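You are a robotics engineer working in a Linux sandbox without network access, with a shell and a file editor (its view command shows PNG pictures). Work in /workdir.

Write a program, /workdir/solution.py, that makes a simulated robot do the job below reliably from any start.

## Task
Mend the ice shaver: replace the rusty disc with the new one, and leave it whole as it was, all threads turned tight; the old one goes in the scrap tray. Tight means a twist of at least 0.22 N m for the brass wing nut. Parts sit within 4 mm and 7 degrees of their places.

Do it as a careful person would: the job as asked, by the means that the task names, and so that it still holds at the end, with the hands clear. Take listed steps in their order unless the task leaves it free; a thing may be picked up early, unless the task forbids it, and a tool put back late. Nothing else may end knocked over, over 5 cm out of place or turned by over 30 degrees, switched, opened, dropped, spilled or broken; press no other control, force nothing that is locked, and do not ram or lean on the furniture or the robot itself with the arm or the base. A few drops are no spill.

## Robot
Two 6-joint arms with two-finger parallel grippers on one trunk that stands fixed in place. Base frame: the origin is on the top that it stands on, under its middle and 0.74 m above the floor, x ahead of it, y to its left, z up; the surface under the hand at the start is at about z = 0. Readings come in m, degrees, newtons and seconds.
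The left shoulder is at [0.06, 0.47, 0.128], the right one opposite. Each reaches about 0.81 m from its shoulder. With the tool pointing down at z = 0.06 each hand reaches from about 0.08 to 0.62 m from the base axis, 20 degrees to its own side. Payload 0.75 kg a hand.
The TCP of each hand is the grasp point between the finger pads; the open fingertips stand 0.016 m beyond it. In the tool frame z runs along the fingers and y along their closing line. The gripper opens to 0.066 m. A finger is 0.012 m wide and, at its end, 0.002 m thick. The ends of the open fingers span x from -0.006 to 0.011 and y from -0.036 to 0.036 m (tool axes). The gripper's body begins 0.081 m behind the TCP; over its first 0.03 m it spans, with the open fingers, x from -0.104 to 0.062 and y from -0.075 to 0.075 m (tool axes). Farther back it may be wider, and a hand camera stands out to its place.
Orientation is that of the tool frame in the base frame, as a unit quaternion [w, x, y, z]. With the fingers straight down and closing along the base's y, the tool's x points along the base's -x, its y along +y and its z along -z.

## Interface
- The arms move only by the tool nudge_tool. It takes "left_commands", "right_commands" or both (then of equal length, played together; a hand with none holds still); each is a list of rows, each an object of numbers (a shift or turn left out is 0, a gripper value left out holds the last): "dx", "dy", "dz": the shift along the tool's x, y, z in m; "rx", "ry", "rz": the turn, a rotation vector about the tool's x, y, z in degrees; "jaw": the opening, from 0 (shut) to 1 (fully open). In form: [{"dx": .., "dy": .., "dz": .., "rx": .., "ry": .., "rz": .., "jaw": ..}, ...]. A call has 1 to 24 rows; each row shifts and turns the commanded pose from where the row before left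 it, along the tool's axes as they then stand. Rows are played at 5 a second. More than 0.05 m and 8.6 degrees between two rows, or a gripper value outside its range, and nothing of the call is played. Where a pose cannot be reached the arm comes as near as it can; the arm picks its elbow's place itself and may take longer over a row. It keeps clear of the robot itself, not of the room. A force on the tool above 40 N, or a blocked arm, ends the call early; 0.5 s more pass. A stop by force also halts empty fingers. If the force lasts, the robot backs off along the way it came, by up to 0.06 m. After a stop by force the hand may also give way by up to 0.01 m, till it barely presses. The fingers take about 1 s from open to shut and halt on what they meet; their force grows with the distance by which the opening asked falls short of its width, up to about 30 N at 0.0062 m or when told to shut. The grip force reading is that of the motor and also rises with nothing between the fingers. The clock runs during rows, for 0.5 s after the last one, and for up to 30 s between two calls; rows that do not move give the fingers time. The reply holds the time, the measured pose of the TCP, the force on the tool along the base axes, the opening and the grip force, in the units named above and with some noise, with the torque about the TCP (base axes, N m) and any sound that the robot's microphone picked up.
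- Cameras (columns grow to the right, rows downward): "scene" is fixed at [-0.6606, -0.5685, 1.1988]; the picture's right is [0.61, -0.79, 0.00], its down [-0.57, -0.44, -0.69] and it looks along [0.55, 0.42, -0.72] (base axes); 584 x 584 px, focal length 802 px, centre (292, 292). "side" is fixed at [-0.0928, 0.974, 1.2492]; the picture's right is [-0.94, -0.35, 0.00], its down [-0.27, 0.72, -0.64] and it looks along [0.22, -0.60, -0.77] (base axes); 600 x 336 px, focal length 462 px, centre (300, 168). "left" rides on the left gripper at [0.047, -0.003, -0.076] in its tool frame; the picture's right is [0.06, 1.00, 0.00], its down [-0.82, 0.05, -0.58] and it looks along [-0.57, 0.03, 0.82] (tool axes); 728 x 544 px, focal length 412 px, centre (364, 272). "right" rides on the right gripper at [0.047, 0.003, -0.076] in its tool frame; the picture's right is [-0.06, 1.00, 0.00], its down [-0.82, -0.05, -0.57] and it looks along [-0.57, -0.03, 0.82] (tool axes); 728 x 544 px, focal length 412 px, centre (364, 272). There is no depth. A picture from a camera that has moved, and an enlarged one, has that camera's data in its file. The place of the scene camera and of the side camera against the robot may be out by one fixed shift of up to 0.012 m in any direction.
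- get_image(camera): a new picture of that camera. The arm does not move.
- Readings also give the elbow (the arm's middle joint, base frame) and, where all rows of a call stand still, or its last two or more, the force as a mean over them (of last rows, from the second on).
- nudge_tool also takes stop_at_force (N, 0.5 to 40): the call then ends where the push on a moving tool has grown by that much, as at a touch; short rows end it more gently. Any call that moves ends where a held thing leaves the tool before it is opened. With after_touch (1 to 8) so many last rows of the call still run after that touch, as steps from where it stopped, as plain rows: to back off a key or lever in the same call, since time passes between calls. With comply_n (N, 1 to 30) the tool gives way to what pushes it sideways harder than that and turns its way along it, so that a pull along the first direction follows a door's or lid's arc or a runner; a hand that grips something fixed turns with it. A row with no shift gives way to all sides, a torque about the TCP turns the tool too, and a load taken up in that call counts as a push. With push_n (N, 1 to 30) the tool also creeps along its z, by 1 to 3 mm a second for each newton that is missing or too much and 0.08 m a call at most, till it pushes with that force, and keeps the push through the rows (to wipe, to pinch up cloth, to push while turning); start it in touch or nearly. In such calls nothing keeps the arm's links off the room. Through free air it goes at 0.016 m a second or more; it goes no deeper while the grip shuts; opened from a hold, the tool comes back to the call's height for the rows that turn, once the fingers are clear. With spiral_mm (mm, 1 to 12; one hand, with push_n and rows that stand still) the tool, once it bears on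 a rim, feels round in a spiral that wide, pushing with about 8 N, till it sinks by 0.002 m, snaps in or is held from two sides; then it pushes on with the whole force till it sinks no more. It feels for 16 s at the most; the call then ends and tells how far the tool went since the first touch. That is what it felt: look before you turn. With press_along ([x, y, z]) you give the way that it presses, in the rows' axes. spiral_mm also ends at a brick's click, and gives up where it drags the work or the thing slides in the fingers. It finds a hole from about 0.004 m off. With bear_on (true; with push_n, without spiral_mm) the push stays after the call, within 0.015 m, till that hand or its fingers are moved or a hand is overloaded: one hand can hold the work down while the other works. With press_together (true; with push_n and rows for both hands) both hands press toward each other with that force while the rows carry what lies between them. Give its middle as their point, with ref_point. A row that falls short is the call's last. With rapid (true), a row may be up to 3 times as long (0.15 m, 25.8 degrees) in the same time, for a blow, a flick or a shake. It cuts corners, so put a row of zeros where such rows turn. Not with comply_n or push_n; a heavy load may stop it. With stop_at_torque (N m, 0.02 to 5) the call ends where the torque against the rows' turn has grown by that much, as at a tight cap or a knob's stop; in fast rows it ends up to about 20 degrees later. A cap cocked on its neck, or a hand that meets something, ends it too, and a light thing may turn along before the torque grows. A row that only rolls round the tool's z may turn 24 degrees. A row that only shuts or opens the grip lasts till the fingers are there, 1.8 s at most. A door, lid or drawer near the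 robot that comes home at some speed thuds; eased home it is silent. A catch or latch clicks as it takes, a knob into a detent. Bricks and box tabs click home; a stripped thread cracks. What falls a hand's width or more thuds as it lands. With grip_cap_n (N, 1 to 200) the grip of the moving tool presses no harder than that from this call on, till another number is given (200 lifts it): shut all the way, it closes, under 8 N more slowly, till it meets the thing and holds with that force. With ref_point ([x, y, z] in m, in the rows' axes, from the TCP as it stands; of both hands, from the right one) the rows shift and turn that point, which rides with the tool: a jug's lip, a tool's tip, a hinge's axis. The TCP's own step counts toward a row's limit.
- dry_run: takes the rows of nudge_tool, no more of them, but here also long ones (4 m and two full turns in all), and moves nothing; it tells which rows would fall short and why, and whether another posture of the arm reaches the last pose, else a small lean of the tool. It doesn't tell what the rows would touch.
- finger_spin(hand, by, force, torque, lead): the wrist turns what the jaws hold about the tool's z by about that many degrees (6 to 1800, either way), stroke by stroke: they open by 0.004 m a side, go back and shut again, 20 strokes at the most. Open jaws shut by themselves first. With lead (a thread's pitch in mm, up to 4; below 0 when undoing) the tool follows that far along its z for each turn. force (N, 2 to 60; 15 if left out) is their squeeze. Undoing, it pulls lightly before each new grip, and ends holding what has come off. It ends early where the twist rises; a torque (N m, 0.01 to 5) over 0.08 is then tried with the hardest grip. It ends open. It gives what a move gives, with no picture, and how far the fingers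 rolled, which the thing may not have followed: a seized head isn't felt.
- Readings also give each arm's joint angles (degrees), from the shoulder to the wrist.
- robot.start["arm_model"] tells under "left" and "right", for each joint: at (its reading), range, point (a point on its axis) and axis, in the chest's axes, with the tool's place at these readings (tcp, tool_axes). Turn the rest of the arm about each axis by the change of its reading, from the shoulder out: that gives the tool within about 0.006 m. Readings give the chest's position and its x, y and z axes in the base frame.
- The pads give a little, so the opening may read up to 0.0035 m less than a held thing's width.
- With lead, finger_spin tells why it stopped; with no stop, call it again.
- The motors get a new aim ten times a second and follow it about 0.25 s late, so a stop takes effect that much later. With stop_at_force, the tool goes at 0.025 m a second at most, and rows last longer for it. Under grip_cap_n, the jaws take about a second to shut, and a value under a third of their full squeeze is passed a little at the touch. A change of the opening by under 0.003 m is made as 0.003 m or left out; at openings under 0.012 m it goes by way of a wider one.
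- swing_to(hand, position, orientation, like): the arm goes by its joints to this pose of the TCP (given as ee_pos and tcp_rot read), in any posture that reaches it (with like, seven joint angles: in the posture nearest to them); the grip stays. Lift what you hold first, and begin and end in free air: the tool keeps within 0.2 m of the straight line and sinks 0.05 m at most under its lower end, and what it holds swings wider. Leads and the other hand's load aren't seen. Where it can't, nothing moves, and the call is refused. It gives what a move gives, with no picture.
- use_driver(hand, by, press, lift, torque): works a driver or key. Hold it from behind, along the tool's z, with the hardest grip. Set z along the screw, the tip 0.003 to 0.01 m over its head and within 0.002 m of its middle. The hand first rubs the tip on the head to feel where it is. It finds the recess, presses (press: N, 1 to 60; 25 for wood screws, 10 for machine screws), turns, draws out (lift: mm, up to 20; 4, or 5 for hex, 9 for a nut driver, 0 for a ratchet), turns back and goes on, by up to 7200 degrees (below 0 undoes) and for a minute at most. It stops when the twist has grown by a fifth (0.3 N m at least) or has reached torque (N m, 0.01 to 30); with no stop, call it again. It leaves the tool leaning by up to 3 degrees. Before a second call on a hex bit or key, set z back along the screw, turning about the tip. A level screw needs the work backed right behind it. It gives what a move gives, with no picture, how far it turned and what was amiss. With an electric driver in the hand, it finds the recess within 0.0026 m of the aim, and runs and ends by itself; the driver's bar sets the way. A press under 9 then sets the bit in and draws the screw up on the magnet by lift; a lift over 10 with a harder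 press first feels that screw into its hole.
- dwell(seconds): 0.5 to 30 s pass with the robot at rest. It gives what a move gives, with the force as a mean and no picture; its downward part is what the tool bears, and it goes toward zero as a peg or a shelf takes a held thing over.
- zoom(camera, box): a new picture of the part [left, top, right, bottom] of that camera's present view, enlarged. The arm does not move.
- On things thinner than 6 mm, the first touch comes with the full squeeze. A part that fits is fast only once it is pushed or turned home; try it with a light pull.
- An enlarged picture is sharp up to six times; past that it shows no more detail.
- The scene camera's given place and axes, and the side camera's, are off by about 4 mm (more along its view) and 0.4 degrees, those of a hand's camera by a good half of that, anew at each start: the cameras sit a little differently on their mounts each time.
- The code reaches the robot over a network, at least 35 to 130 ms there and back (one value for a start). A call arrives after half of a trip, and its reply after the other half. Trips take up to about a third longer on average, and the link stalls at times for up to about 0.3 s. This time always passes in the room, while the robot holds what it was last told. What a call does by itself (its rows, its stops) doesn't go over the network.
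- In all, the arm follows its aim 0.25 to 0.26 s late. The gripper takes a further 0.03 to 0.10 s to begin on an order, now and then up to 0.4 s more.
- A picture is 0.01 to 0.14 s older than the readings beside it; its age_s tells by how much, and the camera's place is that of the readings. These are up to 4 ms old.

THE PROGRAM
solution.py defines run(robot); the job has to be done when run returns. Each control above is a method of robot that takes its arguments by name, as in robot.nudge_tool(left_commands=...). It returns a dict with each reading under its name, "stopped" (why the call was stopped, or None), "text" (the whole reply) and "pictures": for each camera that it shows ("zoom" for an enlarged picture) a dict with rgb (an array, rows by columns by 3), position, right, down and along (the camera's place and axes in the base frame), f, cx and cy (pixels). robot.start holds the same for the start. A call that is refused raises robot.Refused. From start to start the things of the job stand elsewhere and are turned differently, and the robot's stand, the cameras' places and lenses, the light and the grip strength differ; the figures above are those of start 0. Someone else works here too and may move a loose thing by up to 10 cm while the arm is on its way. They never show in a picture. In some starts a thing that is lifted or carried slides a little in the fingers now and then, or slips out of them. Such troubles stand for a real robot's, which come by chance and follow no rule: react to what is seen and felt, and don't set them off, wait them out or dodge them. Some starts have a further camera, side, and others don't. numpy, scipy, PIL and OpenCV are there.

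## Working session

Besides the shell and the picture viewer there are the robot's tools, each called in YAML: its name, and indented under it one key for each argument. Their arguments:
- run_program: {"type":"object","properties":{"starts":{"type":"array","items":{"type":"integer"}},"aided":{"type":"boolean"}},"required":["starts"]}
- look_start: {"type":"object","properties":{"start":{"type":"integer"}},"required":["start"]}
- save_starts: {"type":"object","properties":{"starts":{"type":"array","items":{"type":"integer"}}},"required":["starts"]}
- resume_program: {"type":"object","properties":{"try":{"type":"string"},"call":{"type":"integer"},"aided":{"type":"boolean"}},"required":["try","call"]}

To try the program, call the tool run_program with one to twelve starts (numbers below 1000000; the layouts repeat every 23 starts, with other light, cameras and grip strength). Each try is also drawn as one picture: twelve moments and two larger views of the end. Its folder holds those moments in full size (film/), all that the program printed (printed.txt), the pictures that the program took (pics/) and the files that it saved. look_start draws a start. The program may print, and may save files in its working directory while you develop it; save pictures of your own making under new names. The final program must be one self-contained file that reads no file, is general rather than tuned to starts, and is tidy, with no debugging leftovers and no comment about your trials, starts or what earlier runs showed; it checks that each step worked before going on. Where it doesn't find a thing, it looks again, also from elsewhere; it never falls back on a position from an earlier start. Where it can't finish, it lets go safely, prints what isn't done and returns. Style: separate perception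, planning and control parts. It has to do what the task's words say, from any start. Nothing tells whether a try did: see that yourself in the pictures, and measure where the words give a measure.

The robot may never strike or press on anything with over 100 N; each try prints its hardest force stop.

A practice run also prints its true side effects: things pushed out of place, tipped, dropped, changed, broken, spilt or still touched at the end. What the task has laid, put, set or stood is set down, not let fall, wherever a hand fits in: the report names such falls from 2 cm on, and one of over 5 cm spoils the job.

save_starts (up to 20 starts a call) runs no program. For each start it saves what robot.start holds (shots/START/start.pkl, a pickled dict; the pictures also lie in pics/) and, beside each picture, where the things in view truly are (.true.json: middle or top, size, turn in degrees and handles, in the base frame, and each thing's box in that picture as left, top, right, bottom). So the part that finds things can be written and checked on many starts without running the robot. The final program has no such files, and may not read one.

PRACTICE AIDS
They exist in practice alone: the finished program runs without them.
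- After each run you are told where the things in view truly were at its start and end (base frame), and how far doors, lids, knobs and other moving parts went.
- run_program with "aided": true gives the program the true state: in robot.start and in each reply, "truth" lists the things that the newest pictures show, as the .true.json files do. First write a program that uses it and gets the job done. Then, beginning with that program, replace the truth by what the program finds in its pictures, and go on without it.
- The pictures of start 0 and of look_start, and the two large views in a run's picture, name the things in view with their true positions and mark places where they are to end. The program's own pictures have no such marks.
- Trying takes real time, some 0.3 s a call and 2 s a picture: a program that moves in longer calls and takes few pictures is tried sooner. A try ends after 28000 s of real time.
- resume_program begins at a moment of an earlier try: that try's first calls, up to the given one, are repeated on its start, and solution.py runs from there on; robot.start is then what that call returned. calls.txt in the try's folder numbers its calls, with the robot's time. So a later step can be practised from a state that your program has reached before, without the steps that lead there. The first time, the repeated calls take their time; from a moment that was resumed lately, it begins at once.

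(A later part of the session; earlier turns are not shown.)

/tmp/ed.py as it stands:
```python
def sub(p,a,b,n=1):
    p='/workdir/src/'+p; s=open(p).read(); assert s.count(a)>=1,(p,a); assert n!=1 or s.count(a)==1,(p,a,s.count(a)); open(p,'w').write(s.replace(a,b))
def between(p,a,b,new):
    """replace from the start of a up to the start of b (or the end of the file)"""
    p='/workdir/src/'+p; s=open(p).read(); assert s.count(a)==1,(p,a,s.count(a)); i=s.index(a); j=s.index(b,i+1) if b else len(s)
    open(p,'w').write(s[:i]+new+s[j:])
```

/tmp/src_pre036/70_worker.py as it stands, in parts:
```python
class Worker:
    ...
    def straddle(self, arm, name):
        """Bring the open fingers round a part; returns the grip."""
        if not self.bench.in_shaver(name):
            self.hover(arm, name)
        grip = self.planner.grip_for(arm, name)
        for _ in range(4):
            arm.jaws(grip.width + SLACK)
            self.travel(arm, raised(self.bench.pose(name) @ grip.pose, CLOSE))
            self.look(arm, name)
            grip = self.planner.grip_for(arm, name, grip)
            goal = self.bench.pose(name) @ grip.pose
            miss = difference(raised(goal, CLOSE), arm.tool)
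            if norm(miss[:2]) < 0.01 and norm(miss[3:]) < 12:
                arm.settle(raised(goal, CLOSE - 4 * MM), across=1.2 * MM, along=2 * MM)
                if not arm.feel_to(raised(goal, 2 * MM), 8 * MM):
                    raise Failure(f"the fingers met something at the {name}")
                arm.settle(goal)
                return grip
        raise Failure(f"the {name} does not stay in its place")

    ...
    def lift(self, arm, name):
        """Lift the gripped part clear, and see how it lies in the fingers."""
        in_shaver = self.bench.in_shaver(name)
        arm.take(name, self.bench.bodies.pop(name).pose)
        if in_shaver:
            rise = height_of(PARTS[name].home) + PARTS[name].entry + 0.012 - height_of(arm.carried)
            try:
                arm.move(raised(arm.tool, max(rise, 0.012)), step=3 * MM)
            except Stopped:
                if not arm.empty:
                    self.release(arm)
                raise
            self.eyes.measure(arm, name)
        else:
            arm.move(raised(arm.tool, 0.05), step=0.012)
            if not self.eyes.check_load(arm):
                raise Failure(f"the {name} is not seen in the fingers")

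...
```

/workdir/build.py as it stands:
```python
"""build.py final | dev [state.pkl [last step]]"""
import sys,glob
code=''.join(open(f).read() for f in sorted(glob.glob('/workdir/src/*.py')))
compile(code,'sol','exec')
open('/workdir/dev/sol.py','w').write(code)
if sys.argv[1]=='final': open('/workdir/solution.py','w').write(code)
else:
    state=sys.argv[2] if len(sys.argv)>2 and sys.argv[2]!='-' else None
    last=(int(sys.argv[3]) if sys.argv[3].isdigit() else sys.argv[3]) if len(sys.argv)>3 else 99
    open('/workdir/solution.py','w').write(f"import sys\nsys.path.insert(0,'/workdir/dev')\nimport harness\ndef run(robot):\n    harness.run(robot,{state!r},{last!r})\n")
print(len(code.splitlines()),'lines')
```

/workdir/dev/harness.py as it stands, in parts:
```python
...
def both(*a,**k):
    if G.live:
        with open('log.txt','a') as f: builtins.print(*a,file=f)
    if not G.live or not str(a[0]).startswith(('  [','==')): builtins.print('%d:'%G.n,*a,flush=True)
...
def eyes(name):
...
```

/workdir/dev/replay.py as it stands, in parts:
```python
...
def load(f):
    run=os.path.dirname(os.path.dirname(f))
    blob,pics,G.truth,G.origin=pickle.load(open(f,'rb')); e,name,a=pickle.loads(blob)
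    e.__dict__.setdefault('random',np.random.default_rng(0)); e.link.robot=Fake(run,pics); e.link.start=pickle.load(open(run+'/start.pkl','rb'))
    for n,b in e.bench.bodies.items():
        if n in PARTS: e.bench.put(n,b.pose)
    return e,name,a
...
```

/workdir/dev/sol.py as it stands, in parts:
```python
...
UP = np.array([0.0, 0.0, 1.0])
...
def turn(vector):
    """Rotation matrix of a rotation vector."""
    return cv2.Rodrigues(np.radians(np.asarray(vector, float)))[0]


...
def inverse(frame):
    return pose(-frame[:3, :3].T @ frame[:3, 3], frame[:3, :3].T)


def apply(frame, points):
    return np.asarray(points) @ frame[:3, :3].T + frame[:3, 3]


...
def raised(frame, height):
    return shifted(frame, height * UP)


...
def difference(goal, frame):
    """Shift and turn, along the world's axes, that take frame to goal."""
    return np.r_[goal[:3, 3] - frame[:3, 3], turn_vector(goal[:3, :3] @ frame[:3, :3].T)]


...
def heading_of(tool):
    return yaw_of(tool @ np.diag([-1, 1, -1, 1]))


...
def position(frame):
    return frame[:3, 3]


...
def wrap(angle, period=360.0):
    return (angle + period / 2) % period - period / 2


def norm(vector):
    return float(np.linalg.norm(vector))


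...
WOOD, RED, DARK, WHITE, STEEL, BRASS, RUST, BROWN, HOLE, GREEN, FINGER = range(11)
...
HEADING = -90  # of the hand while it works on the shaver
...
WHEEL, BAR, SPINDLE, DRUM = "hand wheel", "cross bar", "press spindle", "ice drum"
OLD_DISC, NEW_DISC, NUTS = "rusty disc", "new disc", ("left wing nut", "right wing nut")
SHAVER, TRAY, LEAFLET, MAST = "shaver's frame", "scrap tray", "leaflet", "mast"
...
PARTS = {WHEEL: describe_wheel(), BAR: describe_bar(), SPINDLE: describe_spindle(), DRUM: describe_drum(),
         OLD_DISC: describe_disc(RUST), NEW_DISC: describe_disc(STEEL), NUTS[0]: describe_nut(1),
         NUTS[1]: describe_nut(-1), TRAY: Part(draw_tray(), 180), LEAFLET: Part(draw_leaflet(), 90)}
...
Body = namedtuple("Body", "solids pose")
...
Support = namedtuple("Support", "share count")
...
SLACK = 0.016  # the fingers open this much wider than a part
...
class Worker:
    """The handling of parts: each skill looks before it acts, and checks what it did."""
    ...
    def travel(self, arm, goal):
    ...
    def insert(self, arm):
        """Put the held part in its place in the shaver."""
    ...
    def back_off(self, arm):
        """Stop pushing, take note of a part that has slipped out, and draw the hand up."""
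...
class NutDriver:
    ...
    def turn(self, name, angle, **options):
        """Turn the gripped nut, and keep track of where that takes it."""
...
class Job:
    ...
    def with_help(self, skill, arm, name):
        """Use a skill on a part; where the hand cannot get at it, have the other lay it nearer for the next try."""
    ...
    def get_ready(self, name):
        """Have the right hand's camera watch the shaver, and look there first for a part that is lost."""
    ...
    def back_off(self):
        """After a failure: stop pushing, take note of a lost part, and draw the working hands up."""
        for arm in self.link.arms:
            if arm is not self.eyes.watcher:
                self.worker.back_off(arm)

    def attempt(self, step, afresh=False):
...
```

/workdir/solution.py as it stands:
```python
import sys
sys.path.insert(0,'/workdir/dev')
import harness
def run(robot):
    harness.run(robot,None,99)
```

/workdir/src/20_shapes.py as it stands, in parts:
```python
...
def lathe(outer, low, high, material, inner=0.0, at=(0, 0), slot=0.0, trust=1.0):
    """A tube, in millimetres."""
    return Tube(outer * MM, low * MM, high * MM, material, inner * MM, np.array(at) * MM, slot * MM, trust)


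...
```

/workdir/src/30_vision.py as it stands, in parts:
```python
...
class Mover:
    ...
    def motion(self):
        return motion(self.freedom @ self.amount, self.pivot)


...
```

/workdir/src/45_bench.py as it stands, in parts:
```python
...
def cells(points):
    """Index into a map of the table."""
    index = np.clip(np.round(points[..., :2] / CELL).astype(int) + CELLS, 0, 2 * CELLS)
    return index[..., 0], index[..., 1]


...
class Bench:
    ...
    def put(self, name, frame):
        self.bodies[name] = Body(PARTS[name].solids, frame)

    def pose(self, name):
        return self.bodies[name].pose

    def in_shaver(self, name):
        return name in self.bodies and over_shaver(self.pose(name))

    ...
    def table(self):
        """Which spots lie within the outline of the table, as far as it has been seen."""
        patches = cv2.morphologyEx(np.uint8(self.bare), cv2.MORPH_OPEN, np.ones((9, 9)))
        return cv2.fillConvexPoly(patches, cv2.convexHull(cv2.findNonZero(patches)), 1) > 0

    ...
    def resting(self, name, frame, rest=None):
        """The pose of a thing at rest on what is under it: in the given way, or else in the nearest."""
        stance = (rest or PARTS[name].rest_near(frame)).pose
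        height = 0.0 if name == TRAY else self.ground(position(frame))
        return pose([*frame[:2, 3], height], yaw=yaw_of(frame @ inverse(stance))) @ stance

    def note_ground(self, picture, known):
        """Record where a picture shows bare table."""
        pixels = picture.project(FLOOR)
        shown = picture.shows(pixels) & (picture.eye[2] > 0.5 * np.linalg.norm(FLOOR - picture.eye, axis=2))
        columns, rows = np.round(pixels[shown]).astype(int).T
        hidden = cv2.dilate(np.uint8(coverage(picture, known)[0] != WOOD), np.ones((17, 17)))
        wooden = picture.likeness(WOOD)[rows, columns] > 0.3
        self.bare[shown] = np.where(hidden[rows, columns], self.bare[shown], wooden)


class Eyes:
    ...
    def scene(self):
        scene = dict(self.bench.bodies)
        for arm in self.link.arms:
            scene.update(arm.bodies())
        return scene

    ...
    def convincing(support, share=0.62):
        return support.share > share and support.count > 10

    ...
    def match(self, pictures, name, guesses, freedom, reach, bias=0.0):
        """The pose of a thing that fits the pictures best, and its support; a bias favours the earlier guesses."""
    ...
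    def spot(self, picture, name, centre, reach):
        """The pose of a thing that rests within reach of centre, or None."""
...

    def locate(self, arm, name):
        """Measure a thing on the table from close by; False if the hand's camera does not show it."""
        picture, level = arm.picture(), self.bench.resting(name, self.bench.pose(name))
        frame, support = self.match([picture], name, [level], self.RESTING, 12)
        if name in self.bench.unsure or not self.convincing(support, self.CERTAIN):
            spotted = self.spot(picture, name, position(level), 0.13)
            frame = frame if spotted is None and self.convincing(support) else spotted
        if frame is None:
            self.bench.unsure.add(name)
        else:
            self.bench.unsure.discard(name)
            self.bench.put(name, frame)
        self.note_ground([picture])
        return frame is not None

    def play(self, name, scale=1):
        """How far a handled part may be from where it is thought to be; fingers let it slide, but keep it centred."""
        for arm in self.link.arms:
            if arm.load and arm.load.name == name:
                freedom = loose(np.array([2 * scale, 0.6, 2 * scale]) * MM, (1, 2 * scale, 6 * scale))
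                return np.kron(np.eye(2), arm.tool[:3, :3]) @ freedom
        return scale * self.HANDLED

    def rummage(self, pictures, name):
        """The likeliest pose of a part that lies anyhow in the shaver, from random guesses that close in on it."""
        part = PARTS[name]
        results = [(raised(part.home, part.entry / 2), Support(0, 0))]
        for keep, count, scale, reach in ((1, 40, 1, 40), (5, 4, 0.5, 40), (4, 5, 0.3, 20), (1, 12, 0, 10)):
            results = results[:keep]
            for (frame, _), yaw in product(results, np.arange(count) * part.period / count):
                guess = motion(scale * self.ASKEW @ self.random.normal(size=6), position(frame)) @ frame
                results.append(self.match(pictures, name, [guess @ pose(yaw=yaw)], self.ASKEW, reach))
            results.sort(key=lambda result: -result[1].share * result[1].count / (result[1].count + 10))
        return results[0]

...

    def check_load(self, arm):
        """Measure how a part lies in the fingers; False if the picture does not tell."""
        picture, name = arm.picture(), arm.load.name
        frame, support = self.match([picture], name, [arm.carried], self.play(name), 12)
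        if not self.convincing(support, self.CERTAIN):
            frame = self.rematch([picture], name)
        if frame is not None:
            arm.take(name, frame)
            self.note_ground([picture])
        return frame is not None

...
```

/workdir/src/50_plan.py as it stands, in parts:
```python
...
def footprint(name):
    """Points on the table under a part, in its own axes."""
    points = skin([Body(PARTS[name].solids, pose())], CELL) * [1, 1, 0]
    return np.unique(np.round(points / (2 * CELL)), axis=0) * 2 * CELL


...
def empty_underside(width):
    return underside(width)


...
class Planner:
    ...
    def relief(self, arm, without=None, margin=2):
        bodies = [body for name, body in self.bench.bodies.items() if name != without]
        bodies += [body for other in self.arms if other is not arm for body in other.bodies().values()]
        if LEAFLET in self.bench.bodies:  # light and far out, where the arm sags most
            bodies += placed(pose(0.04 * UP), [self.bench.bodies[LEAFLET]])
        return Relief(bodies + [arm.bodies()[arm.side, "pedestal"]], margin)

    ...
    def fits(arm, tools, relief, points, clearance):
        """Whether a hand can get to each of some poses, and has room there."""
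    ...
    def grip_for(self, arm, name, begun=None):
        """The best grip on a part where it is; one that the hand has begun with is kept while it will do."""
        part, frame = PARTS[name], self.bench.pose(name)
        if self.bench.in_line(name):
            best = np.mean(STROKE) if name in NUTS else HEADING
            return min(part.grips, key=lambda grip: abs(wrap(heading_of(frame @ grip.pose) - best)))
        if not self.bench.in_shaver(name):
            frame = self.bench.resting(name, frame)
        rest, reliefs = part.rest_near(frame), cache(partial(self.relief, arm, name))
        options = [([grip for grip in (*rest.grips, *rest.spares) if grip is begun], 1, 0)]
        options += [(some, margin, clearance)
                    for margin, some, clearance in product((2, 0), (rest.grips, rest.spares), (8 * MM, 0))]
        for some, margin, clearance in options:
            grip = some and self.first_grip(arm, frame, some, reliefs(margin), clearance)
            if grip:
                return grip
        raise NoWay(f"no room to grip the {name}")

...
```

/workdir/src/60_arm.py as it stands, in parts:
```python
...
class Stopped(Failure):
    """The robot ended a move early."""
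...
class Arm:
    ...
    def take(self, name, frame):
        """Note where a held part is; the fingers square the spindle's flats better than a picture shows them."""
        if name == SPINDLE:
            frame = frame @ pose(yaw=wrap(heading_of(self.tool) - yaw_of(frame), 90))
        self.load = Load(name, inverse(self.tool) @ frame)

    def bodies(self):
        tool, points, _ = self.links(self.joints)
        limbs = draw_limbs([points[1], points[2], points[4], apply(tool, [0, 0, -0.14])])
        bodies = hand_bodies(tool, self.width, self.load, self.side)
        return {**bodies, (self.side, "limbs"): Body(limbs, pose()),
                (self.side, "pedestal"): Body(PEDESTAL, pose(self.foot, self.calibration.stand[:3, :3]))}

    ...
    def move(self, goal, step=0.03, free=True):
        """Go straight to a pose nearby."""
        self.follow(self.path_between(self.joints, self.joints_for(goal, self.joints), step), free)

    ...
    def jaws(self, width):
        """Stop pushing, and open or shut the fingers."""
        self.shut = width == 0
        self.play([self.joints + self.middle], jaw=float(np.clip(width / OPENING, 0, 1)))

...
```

```bash
cd /workdir && grep -h "^DROP\|: DROP" runs/0[23]*/log.txt 2>/dev/null | sed 's/(call.*//' | sort | cut -c1-170; ls runs | sed 's/_start/:/' | tr '\n' ' '
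```

```text
DROP at (-168.1 118.7 97.2 h-99.8 t47.6) -> [ 504.0  636.0 -732.0] tilt 90 yaw 39
DROP at (144.1 22.0 80.4 h-20.6 t30.0) -> [132.0 -18.0   7.0] tilt 118 yaw 48
DROP at (192.1 46.0 79.7 h-96.0 t37.9) -> [ 120.0   57.0    8.0] tilt 90 yaw 131
DROP at (192.1 46.0 84.2 h-77.5 t42.6) -> [ 215.0   41.0    7.0] tilt 118 yaw 15
DROP at (192.1 46.0 84.9 h-64.3 t37.0) -> [ 230.0   65.0    8.0] tilt 90 yaw -157
DROP at (192.1 46.0 92.7 h-91.9 t43.9) -> [231.0 -23.0   8.0] tilt 90 yaw -179
DROP at (204.1 -2.0 97.1 h-138.1 t44.9) -> [134.0 -16.0   8.0] tilt 90 yaw 116
DROP cross bar d110 from (99.9 74.8 161.4 y10.7 t0.8) -> [ 154.0   53.0   14.0] tilt 177 yaw 2 
DROP cross bar d60 from (-1.0 3.3 202.8 y0.0 t0.2) -> [   0.0    0.0  163.0] tilt 0 yaw 0 
DROP cross bar d76 from (-1.6 0.0 229.0 y-0.5 t0.1) -> [   0.0    0.0  163.0] tilt 0 yaw 0 
DROP cross bar d97 from (96.5 77.8 161.1 y23.3 t0.9) -> [ 116.0   91.0   13.0] tilt 180 yaw 61 
DROP cross bar from (3.1 -3.0 221.3 y-0.1 t0.9) -> [  40.0    7.0  159.0] tilt 30 yaw -18
DROP cross bar from (4.9 1.8 220.8 y0.2 t0.8) -> [ 184.0   66.0   15.0] tilt 172 yaw 65
DROP cross bar from (8.5 -4.3 217.4 y-0.3 t0.3) -> [ 129.0 -102.0   13.0] tilt 0 yaw 33
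DROP hand wheel d108 from (-95.0 68.2 160.9 y-0.1 t1.1) -> [-141.0  196.0   21.0] tilt 0 yaw -157 
DROP hand wheel d60 from (50.4 20.1 224.2 y0.2 t1.3) -> [ 42.0  -4.0 158.0] tilt 114 yaw -12 
DROP hand wheel d63 from (55.5 17.5 224.8 y-0.2 t1.5) -> [  38.0    1.0  159.0] tilt 107 yaw -2 
DROP hand wheel d65 from (74.7 25.2 200.4 y0.2 t0.9) -> [ 345.0   92.0    8.0] tilt 160 yaw -166 
DROP hand wheel from (5.5 5.0 212.2 y0.1 t1.5) -> [ 49.0  -1.0 156.0] tilt 124 yaw -10
DROP hand wheel from (8.4 -0.3 221.8 y0.3 t1.7) -> [176.0 -50.0   8.0] tilt 160 yaw -14
DROP ice drum d73 from (16.9 6.0 175.0 y0.0 t2.2) -> [  6.0 -10.0 118.0] tilt 8 yaw -7 
DROP ice drum d87 from (-0.6 1.5 177.5 y-0.3 t0.6) -> [   1.0    0.0  112.0] tilt 0 yaw 2 
DROP ice drum d95 from (85.0 52.7 128.0 y2.8 t3.9) -> [ 143.0   57.0   26.0] tilt 180 yaw 69 
DROP ice drum from (-15.2 -8.9 156.1 y-0.7 t0.5) -> [  6.0  -4.0 118.0] tilt 7 yaw -10
DROP ice drum from (-4.0 -6.6 157.8 y21.8 t7.1) -> [   0.0    0.0  112.0] tilt 0 yaw 32
DROP ice drum from (-6.3 2.7 159.4 y-0.5 t1.0) -> [ -4.0   4.0 118.0] tilt 7 yaw 31
DROP ice drum from (-7.6 -1.5 107.5 y-0.0 t0.3) -> [   0.0    0.0  112.0] tilt 0 yaw 1
DROP ice drum from (6.9 -7.0 149.9 y-1.6 t0.5) -> [222.0 -74.0  26.0] tilt 180 yaw -49
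DROP left wing nut d41 from (-42.2 77.8 179.6 y82.8 t1.3) -> [-440.0   62.0 -728.0] tilt 0 yaw -162 
DROP left wing nut d44 from (40.1 104.6 148.5 y74.0 t0.7) -> [  23.0  171.0    8.0] tilt 90 yaw 138 
DROP left wing nut d99 from (-90.4 98.3 123.7 y30.4 t0.4) -> [-79.0  94.0  12.0] tilt 0 yaw 40 
DROP left wing nut from (2.0 78.0 184.5 y113.3 t0.7) -> [   0.0   78.0  180.0] tilt 0 yaw 112
DROP press spindle d111 from (-31.1 27.0 187.6 y-6.2 t0.7) -> [   2.0    0.0  146.0] tilt 0 yaw -25 
DROP press spindle d70 from (0.4 -1.0 164.7 y2.1 t0.3) -> [   1.0   14.0  146.0] tilt 13 yaw -1 
DROP press spindle d81 from (-32.5 28.2 186.5 y0.5 t0.3) -> [ -2.0  -1.0 146.0] tilt 0 yaw 7 
DROP press spindle d91 from (49.3 36.7 169.8 y-3.3 t0.4) -> [ -3.0  -2.0 146.0] tilt 0 yaw -5 
DROP press spindle from (-0.2 4.7 170.9 y4.2 t0.3) -> [ -1.0  -1.0 146.0] tilt 0 yaw 1
DROP press spindle from (-13.3 -7.5 179.4 y-0.8 t0.7) -> [ -2.0  -1.0 146.0] tilt 0 yaw -12
DROP press spindle from (-4.7 -3.8 158.5 y0.6 t0.5) -> [ -1.0  -2.0 146.0] tilt 0 yaw 5
DROP press spindle from (5.9 -3.2 173.3 y4.7 t2.5) -> [ -1.0   0.0 146.0] tilt 0 yaw 25
DROP right wing nut d108 from (110.9 -77.7 182.5 y113.4 t0.6) -> [284.0 -91.0   7.0] tilt 118 yaw -90 
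DROP right wing nut d55 from (89.9 -83.1 184.5 y112.3 t1.1) -> [ -14.0 -323.0    8.0] tilt 90 yaw 175 
DROP right wing nut d67 from (92.5 -82.2 181.0 y113.7 t1.2) -> [ 43.0 -83.0  20.0] tilt 0 yaw 112 
DROP right wing nut from (-3.0 -81.5 184.7 y113.6 t0.8) -> [-142.0 -229.0    8.0] tilt 90 yaw -159
DROP right wing nut from (1.3 -78.8 182.1 y114.6 t2.4) -> [  0.0 -78.0 180.0] tilt 0 yaw 118
DROP rusty disc d59 from (0.8 -0.3 176.9 y-0.5 t0.2) -> [  0.0   0.0  91.0] tilt 0 yaw 1 
DROP rusty disc d72 from (0.8 -1.2 179.1 y-0.4 t1.0) -> [  0.0   0.0  91.0] tilt 0 yaw 1 
DROP rusty disc from (-13.9 14.3 145.7 y-174.5 t0.5) -> [-17.0  13.0 103.0] tilt 0 yaw 5
DROP rusty disc from (-18.3 8.9 134.8 y0.1 t0.7) -> [-24.0  15.0 103.0] tilt 0 yaw 6
DROP rusty disc from (-19.0 3.8 110.1 y-179.9 t0.3) -> [  0.0   0.0  91.0] tilt 0 yaw 0
DROP rusty disc from (-2.0 7.9 136.1 y135.7 t26.6) -> [ -7.0   0.0 100.0] tilt 8 yaw 4
DROP rusty disc from (-2.4 8.0 111.4 y0.0 t0.5) -> [   0.0    3.0  102.0] tilt 20 yaw -1
DROP rusty disc from (-3.8 5.9 110.6 y-2.7 t27.6) -> [  0.0   0.0  91.0] tilt 0 yaw 0
DROP rusty disc from (-5.7 4.4 149.7 y-174.7 t0.2) -> [  3.0   6.0  98.0] tilt 11 yaw 10
DROP rusty disc from (-7.4 -8.1 161.4 y-1.0 t20.1) -> [  0.0 -11.0  99.0] tilt 26 yaw 17
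DROP rusty disc from (-7.5 -9.7 160.4 y-0.2 t0.5) -> [ 13.0 -22.0  89.0] tilt 168 yaw -153
DROP rusty disc from (-7.8 -13.7 161.4 y-3.3 t9.5) -> [ 2.0 -8.0 99.0] tilt 19 yaw -15
DROP rusty disc from (-9.2 -2.2 131.7 y-13.6 t15.3) -> [ 3.0 -6.0 99.0] tilt 12 yaw -11
DROP rusty disc from (1.0 15.0 107.0 y0.3 t0.5) -> [  0.0   0.0  91.0] tilt 0 yaw 0
DROP rusty disc from (11.1 -14.0 118.6 y-6.6 t9.0) -> [  0.0   0.0  91.0] tilt 0 yaw -2
DROP rusty disc from (5.3 7.6 122.2 y0.1 t0.2) -> [   0.0    3.0  101.0] tilt 26 yaw 3
DROP rusty disc from (5.5 -8.0 152.6 y-177.5 t26.2) -> [ 3.0 -4.0 98.0] tilt 9 yaw -8
DROP rusty disc from (9.2 6.8 132.7 y0.2 t0.2) -> [   9.0    4.0  100.0] tilt 10 yaw -3
003:3 004:3 005:3 006:3 007:10 007:3 007:4 008:3 008:4 009:3 009:4 010:3 011:3 012:3 013:3 014:3 015:3 016:3 016:8 017:3 018:3 019:3 020:3 021:3 022:0 022:1 022:13 022:21 022:6 022:7 022:8 022:9 023:10 023:11 023:12 023:2 023:4 023:5 023:6 023:7 023:8 023:9 024:6 025:6 026:2 027:12 027:14 027:15 027:16 027:17 027:18 027:4 027:6 028:102 028:103 028:104 028:105 028:106 028:107 028:108 028:109 028:110 028:111 028:112 028:113 029:200 029:201 030:14 031:4 032:104 033:108 034:202 034:203 034:204 034:205 034:206 034:207 034:208 034:209 034:210 034:211 034:212 034:213 035:214 035:215 035:216 035:217 035:218 035:219 035:220 035:221 036:222 036:223 036:224 036:225 036:226 036:227 036:228 036:229 036:230 036:231 036:232 036:233 
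```

```bash
cd /workdir && python3 - <<'E'
import sys; sys.path.insert(0,'/tmp')
from ed import *
sub('45_bench.py','''    def note_ground(self, picture, known):
        """Record where''','''    def propped(self, name):
        """Whether a part on the table leans on something."""
        return norm(difference(self.pose(name), self.resting(name, self.pose(name)))[3:]) > 3

    def note_ground(self, picture, known):
        """Record where''')
between('45_bench.py','''    def locate(self, arm, name):''','''    def play(self''','''    def locate(self, arm, name):
        """Measure a thing on the table from close by; False if the hand's camera does not show it."""
        picture, bench, known = arm.picture(), self.bench, self.bench.pose(name)
        frame, support = self.match([picture], name, [bench.resting(name, known)], self.RESTING, 12)
        if name in bench.unsure or not self.convincing(support, self.CERTAIN) or bench.propped(name):
            spotted = self.spot(picture, name, position(known), 0.13)
            if spotted is not None:
                frame, support = self.match([picture], name, [spotted], self.RESTING, 4)
            if name != TRAY:
                frame, support = self.second_guess([picture], name, frame, support, frame)
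        seen = self.convincing(support)
        if seen:
            bench.unsure.discard(name)
            bench.put(name, frame)
        else:
            bench.unsure.add(name)
        self.note_ground([picture])
        return seen

''')
between('45_bench.py','''    def rummage(self''','''    def check_load''','''    def rummage(self, pictures, name, near):
        """The likeliest pose of a part that lies anyhow near a pose, from random guesses that close in on it."""
        results = [(near, Support(0, 0))]
        for keep, count, scale, reach in ((1, 40, 1, 40), (5, 4, 0.5, 40), (4, 5, 0.3, 20), (1, 12, 0, 10)):
            results = results[:keep]
            for (frame, _), yaw in product(results, np.arange(count) * PARTS[name].period / count):
                guess = motion(scale * self.ASKEW @ self.random.normal(size=6), position(frame)) @ frame
                results.append(self.match(pictures, name, [guess @ pose(yaw=yaw)], self.ASKEW, reach))
            results.sort(key=lambda result: -result[1].share * result[1].count / (result[1].count + 10))
        return results[0]

    def second_guess(self, pictures, name, frame, support, near):
        """A part's pose and support as given, unless it matches clearly better lying askew near a pose."""
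        if not self.convincing(support, 0.88):
            other, backing = self.rummage(pictures, name, near)
            if self.convincing(backing, max(self.CERTAIN, support.share + 0.1)) and backing.count > support.count / 2:
                return other, backing
        return frame, support

    def rematch(self, pictures, name):
        """The pose of a part that may have slid, turned or tipped, or None."""
        guesses = [self.scene()[name].pose @ pose(yaw=yaw) for yaw in (0, -22, 22)]
        frame, _ = self.match(pictures, name, guesses, self.play(name, 3), 32)
        frame, support = self.match(pictures, name, [frame], self.play(name), 6)
        if self.bench.in_shaver(name) and not self.convincing(support, self.CERTAIN):
            half_in = raised(PARTS[name].home, PARTS[name].entry / 2)
            frame, support = self.second_guess(pictures, name, frame, support, half_in)
        return frame if self.convincing(support) else None

''')
sub('50_plan.py','''        if not self.bench.in_shaver(name):
            frame = self.bench.resting(name, frame)
''','''        if not (self.bench.in_shaver(name) or self.bench.propped(name)):
            frame = self.bench.resting(name, frame)
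''')
E
python3 build.py dev && python3 dev/lint.py; ls runs/036_start230/snaps | sed -n '/^062/,/^072/p' | tr '\n' ' '; python3 dev/replay.py 036_start230 627 631 644 659
```

```text
2439 lines
long lines: []
0625_088_spot.pkl 0627_089_locate.pkl 0631_090_locate.pkl 0644_091_locate.pkl 0648_092_locate.pkl 0653_093_locate.pkl 0659_094_locate.pkl 0676_095_locate.pkl 0680_096_locate.pkl 0695_097_locate.pkl 0699_098_locate.pkl 0716_099_locate.pkl 0720_100_locate.pkl 627:   [ 627     0] locate l press spindle True (76.0 66.0 5.2 y97.1 t8.9) true(84 65 -3 y-2 t9) err(0.5 0.6 1.0 y9) | 0.70 0.68 0.35 0.70 0.70 RUMMAGE best 0.99/99 5.4s
631:   [ 631     0] locate l press spindle True (75.9 66.1 4.9 y87.2 t8.9) true(84 65 -3 y-2 t9) err(0.2 0.6 0.7 y-1) | 0.70 0.69 0.70 0.66 0.64 RUMMAGE best 0.99/119 5.5s
644:   [ 644     0] locate l press spindle True (75.7 65.9 5.0 y88.5 t9.0) true(84 65 -3 y-2 t9) err(0.2 0.6 0.8 y1) | 0.75 0.75 0.75 0.72 0.76 RUMMAGE best 1.00/101 5.1s
659:   [ 659     0] locate l press spindle True (76.3 65.8 5.2 y-60.5 t1.1) true(84 65 -3 y-2 t9) err(-6.7 1.3 1.6 y32) | spind 0.82/118 0.3s
```

```bash
cd /workdir && python3 - <<'E'
import sys; sys.path.insert(0,'/tmp')
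from ed import *
sub('70_worker.py','''            if norm(miss[:2]) < 0.01 and norm(miss[3:]) < 12:
''','''            if norm(miss[:2]) < 0.01 and norm(miss[3:]) < 12:
                self.bench.unsure.add(name)  # until it is lifted, as the fingers may miss it or push it
''')
sub('70_worker.py','''        arm.take(name, self.bench.bodies.pop(name).pose)
        if in_shaver:
''','''        arm.take(name, self.bench.bodies.pop(name).pose)
        self.bench.unsure.discard(name)
        if in_shaver:
''')
E
python3 build.py dev /workdir/runs/036_start230/state_13.pkl 14; sed -n 590,596p runs/036_start230/calls.txt
```

```text
2441 lines
590 848.7 s zoom
591 850.4 s nudge_tool
592 852.5 s nudge_tool
593 852.6 s get_image
594 852.7 s zoom
595 858.7 s nudge_tool
596 863.5 s nudge_tool
```

resume_program:
  try: "036_start230"
  call: 594
  aided: true

```text
start 230: the program ran to its end; ended at 1055 s after 187 calls; force stops 0; side effects: none; picture: runs/037_start230/film.png
truly, at the start (base frame, m): new disc middle [0.211, 0.272, 0.009], turned 90.0 degrees; ice drum middle [0.13, 0.1, 0.112], turned -90.0 degrees; press spindle middle [0.13, 0.1, 0.146], turned -90.0 degrees; cross bar middle [0.13, 0.1, 0.163], turned -90.0 degrees; hand wheel middle [0.13, 0.099, 0.206], turned -90.0 degrees; brass wing nut middle [0.13, 0.178, 0.174], turned -90.0 degrees; brass wing nut middle [0.13, 0.022, 0.173], turned -90.0 degrees; rusty disc middle [0.13, 0.1, 0.091], turned -90.0 degrees; shave tray top [0.21, -0.27, 0.004], turned -90.0 degrees; shaver leaflet middle [0.462, 0.383, 0.133], turned -106.0 degrees; scrap tray middle [0.21, -0.27, 0.011], turned -90.0 degrees
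truly, at the end (base frame, m): new disc middle [0.13, 0.099, 0.091], turned 90.0 degrees; ice drum middle [0.131, 0.1, 0.112], turned -90.0 degrees; press spindle middle [0.131, 0.1, 0.146], turned -90.0 degrees; cross bar middle [0.131, 0.099, 0.163], turned -90.0 degrees; hand wheel middle [0.005, 0.251, 0.021], turned -90.0 degrees; brass wing nut middle [0.256, 0.359, 0.012], turned -110.0 degrees; brass wing nut middle [0.304, 0.109, 0.012], turned -48.0 degrees; rusty disc middle [0.211, -0.269, 0.013], turned 90.0 degrees; shave tray top [0.21, -0.27, 0.004], turned -90.0 degrees; scrap tray middle [0.21, -0.27, 0.011], turned -90.0 degrees
613:     stopped in row 18 (left hand): the held thing left the tool; the commanded pose is now the measured one
```

```bash
cd /workdir && ls runs | tail -3 && ./lg 037_start230 610 680 230
```

```text
036_start232
036_start233
037_start230
  [ 610   876] check_load l press spindle True (78.4 548.2 49.4 y1.6 t0.4) true(79 546 50 y1 t1) err(-0.9 2.2 -1.1 y1) grip (-0.1 -2.8 111.9 h-90.0 t0.2) | spind 0.98/131 0.2s
  [ 613   888] STOPPED stopped in row 18 (left hand): the held thing left the tool; the commanded pose is now the measured one | time_s: 887.9 / left_ee_pos: [0.2097, 0.1406, 0.2766] / left_tcp_rot: [0.01, 0.712, 0.702, -0.015] / 
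  [ 613   888] travel l (-0.1 -2.8 269.9 h-90.0 t0.2) 3 calls miss [-84.1 -45.3  -4.7   0.1   1.1  -0.2] 0.2s
    stopped in row 18 (left hand): the held thing left the tool; the commanded pose is now the measured one
  [ 618   894] travel l (0.0 30.0 290.0 h-90.0 t0.0) 2 calls miss [ 1.7 -0.2  0.1  0.1  0.1  0.1] 0.1s
  [ 620   894] measure l press spindle FAIL (0.0 0.0 92.0 y0.0 t0.0) true(109 87 0 y-16 t0) err(-109.0 -87.0 92.4 y16) dT [-0.1 -0.4  0.3  0.1 -0.0 -0.0] dW [ 0.3  0.0  0.3] | 0.88 0.34 0.34 0.37 0.35 RUMMAGE best 0.55/332 13.2s
  [ 624   894] spot  press spindle (110.2 84.7 -0.1 y-45.0 t0.0) | 0.11 0.14 1.00 1.00 1.00 1.00 1.00 1.00 1.00 /33 0.6s
  [ 627   916] travel l (108.0 82.5 201.4 h-135.0 t0.0) 3 calls miss [-1.3  0.2  1.2 -0.1 -0.2  0.1] 0.1s
  [ 628   916] locate l press spindle True (109.0 87.0 0.6 y-12.5 t0.2) true(109 87 0 y-16 t0) err(0.0 0.2 1.0 y4) | 0.96 0.97 0.96 0.97 0.97 0.97 0.99 0.97 0.99 /83 0.6s
  [ 631   923] travel l (108.4 84.5 142.1 h-102.5 t0.2) 2 calls miss [-0.7  0.4  0.6 -0.1  0.2  0.7] 0.1s
  [ 632   923] locate l press spindle True (109.0 87.3 0.0 y-12.2 t0.2) true(109 87 0 y-16 t0) err(0.1 0.5 0.5 y4) | spind 0.97/115 0.2s
  [ 633   924] settle 1 [-0.5 -0.3  0.3 -0.2 -0.3  0.3]
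  [ 636   927] feel_to True (108.3 84.9 114.6 h-102.2 t0.3) F[ 0.7  0.0  5.0] lagz [-0.7 -1.3 -1.0] Fz [ 4.6  4.1  5.0] xy [ 0.1 -0.0]
  [ 637   927] settle 1 [ 0.0 -0.2 -0.2 -0.2 -0.2 -0.0]
  [ 638   929] jaws 7.4 (108.3 85.4 111.3 h-102.5 t0.3) F[ 2.1 -4.3  1.1]
  [ 640   931] check_load l press spindle True (107.5 88.5 48.1 y-12.7 t0.2) true(107 88 48 y-13 t0) err(0.6 0.6 -0.5 y0) grip (0.0 -2.1 111.6 h-90.0 t0.3) | spind 0.98/132 0.2s
  [ 643   937] travel l (0.0 -2.1 269.6 h-90.0 t0.3) 3 calls miss [-0.7 -0.2 -0.8 -0.1  0.3 -0.3] 0.1s
  [ 645   937] measure l press spindle  (1.2 0.0 158.6 y0.3 t0.3) true(1 0 158 y0 t0) err(0.1 -0.2 0.1 y0) grip (-0.2 -1.9 111.8 h-90.0 t0.2) dT [ 0.1 -0.4  0.0  0.0 -0.0  0.0] dW [ 0.2  0.1  0.0] | frame 0.94/459 spind 0.91/319 d
  [ 652   943] settle 7 [ 0.0 -0.2  0.2 -0.1  0.0 -0.0]
  [ 654   943] measure l press spindle  (0.9 0.3 143.7 y0.1 t0.1) true(1 0 144 y0 t0) err(-0.2 0.3 0.2 y0) grip (-0.1 -2.0 111.7 h-90.0 t0.2) dT [-0.4  0.1  0.3 -0.0 -0.0  0.1] dW [-0.1 -0.1 -0.1] | frame 0.94/503 spind 0.90/330 d
  [ 655   945] settle 1 [-0.3 -0.1 -0.9  0.2  0.1 -0.1]
  [ 668   955] feel_to True (2.5 -1.8 233.0 h-89.7 t0.3) F[  1.4 -12.1   3.0] lagz [-0.3  0.0  0.2  0.4 -1.4 -2.0 -1.5  0.1  0.1 -0.4 -0.9 -1.2 -1.3] Fz [ 2.7  4.5  4.2  2.9 -0.8  4.0  3.8  3.5  3.8  1.9  3.4  4.5  3.0] xy [-1.3 -
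  [ 671   956] measure l press spindle  (2.5 0.5 121.0 y0.3 t0.1) true(3 0 121 y0 t0) err(-0.4 0.4 0.5 y0) grip (-0.2 -1.9 111.8 h-90.0 t0.1) dT [-0.2  0.3 -0.1 -0.0 -0.1  0.0] dW [ 0.0  0.0  0.0] | frame 0.94/514 spind 0.88/253 d
  [ 674   959] settle 3 [ 0.2  0.1 -0.1  0.1  0.1 -0.2]
  [ 676   959] measure l press spindle  (0.1 -0.0 119.9 y0.2 t0.2) true(0 0 120 y0 t0) err(-0.1 0.1 0.3 y0) grip (-0.2 -1.9 111.8 h-90.0 t0.1) dT [-0.0  0.3 -0.2  0.0 -0.0  0.0] dW [-0.0 -0.0  0.0] | frame 0.94/523 spind 0.90/257 
```

```bash
cd /workdir && cat > exp/prop.py <<'E'
# practice experiment: let go of parts so that they lean on low things, and recover
import re
start=int(re.search(r'start(\d+)',os.getcwd()).group(1)); rng=np.random.default_rng(start)
class D: target=None; n=0; t=None
_park=sol.Worker.park
def park(s,arm,taker=None):
    if arm.load.name==D.target and D.n>0:
        D.n-=1; name=D.target; part=PARTS[name]; pl=s.planner
        s.eyes.check_load(arm)
        rel=pl.relief(arm,margin=0); wide=pl.relief(arm); under=footprint(name); pts=empty_underside(round(arm.width,3)+SLACK)
        for k in range(20000):
            spot=arm.foot+turn(rng.uniform(0,360)*UP)[:,0]*rng.uniform(.2,.46); spot[2]=0
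            P=pose(spot,yaw=HEADING+rng.uniform(-90,90)-heading_of(inverse(arm.load.pose)))
            h=rel.heights[cells(apply(P,under))]
            if not(.005<h.max()<.04 and .08<(h>0).mean()<.4) or s.bench.table()[cells(apply(P,1.5*under))].mean()<1: continue
            T=raised(P,h.max()+.008)@inverse(arm.load.pose)
            if pl.fits(arm,[T,raised(T,.05)],wide,pts,.012): break
        else: print('no spot'); return _park(s,arm,taker)
        s.travel(arm,raised(T,.03)); arm.move(T); at=arm.carried
        arm.jaws(arm.width+.014); arm.move(raised(arm.tool,.05)); arm.jaws(0)
        ts=[]
        for cam in ('right','left','scene'):
            job.link.picture(cam); ts+=[t for t in G.truth if t['name']==TN.get(name,name)]
        ts.sort(key=lambda t:norm((np.array(t['centre'])-G.origin-position(at))[:2]))
        D.t=t=ts[0] if ts else None
        print('DROP %s from %s -> %s'%(name,fmt(at),t and '%s tilt %d yaw %d'%((np.array(t['centre'])-G.origin)*1000,t['tilt'],wrap(t['yaw']+90))))
        raise Stopped('dropped')
    return _park(s,arm,taker)
sol.Worker.park=park
steps=job.steps(); order=[WHEEL,NUTS[1],NUTS[0],BAR,SPINDLE,DRUM,OLD_DISC]
for i,(title,step) in enumerate(steps[:10]):
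    pickle.dump((job,i,G.n,G.origin,job.link.start),open('state_%d.pkl'%i,'wb'))
    both('== %d %s (call %d)'%(i,title,G.n))
    if i>=3: D.target=order[i-3]; D.n=1
    ok=job.attempt(step)
    if ok and i>=3:
        def again():
            job.get_ready(D.target); job.with_help(job.worker.fetch,job.left,D.target); job.worker.park(job.left)
        ok=job.attempt(again)
    if not ok:
        print('NOT RECOVERED',title); t=D.t
        if t is None or job.left.load: break
        c=(np.array(t['centre'])-G.origin)*1000
        if c[2]>62 and norm(c[:2])<120: break
        job.back_off(); job.bench.bodies.pop(D.target,None)
        job.bench.bodies['junk%d'%i]=Body([lathe(25 if D.target in NUTS else 70,0,max(2,2*c[2]),DARK,trust=0)],pose(c/1000*[1,1,0]))
else: print('ALL OFF')
E
python3 build.py dev - /workdir/exp/prop.py
```

```text
2441 lines
```

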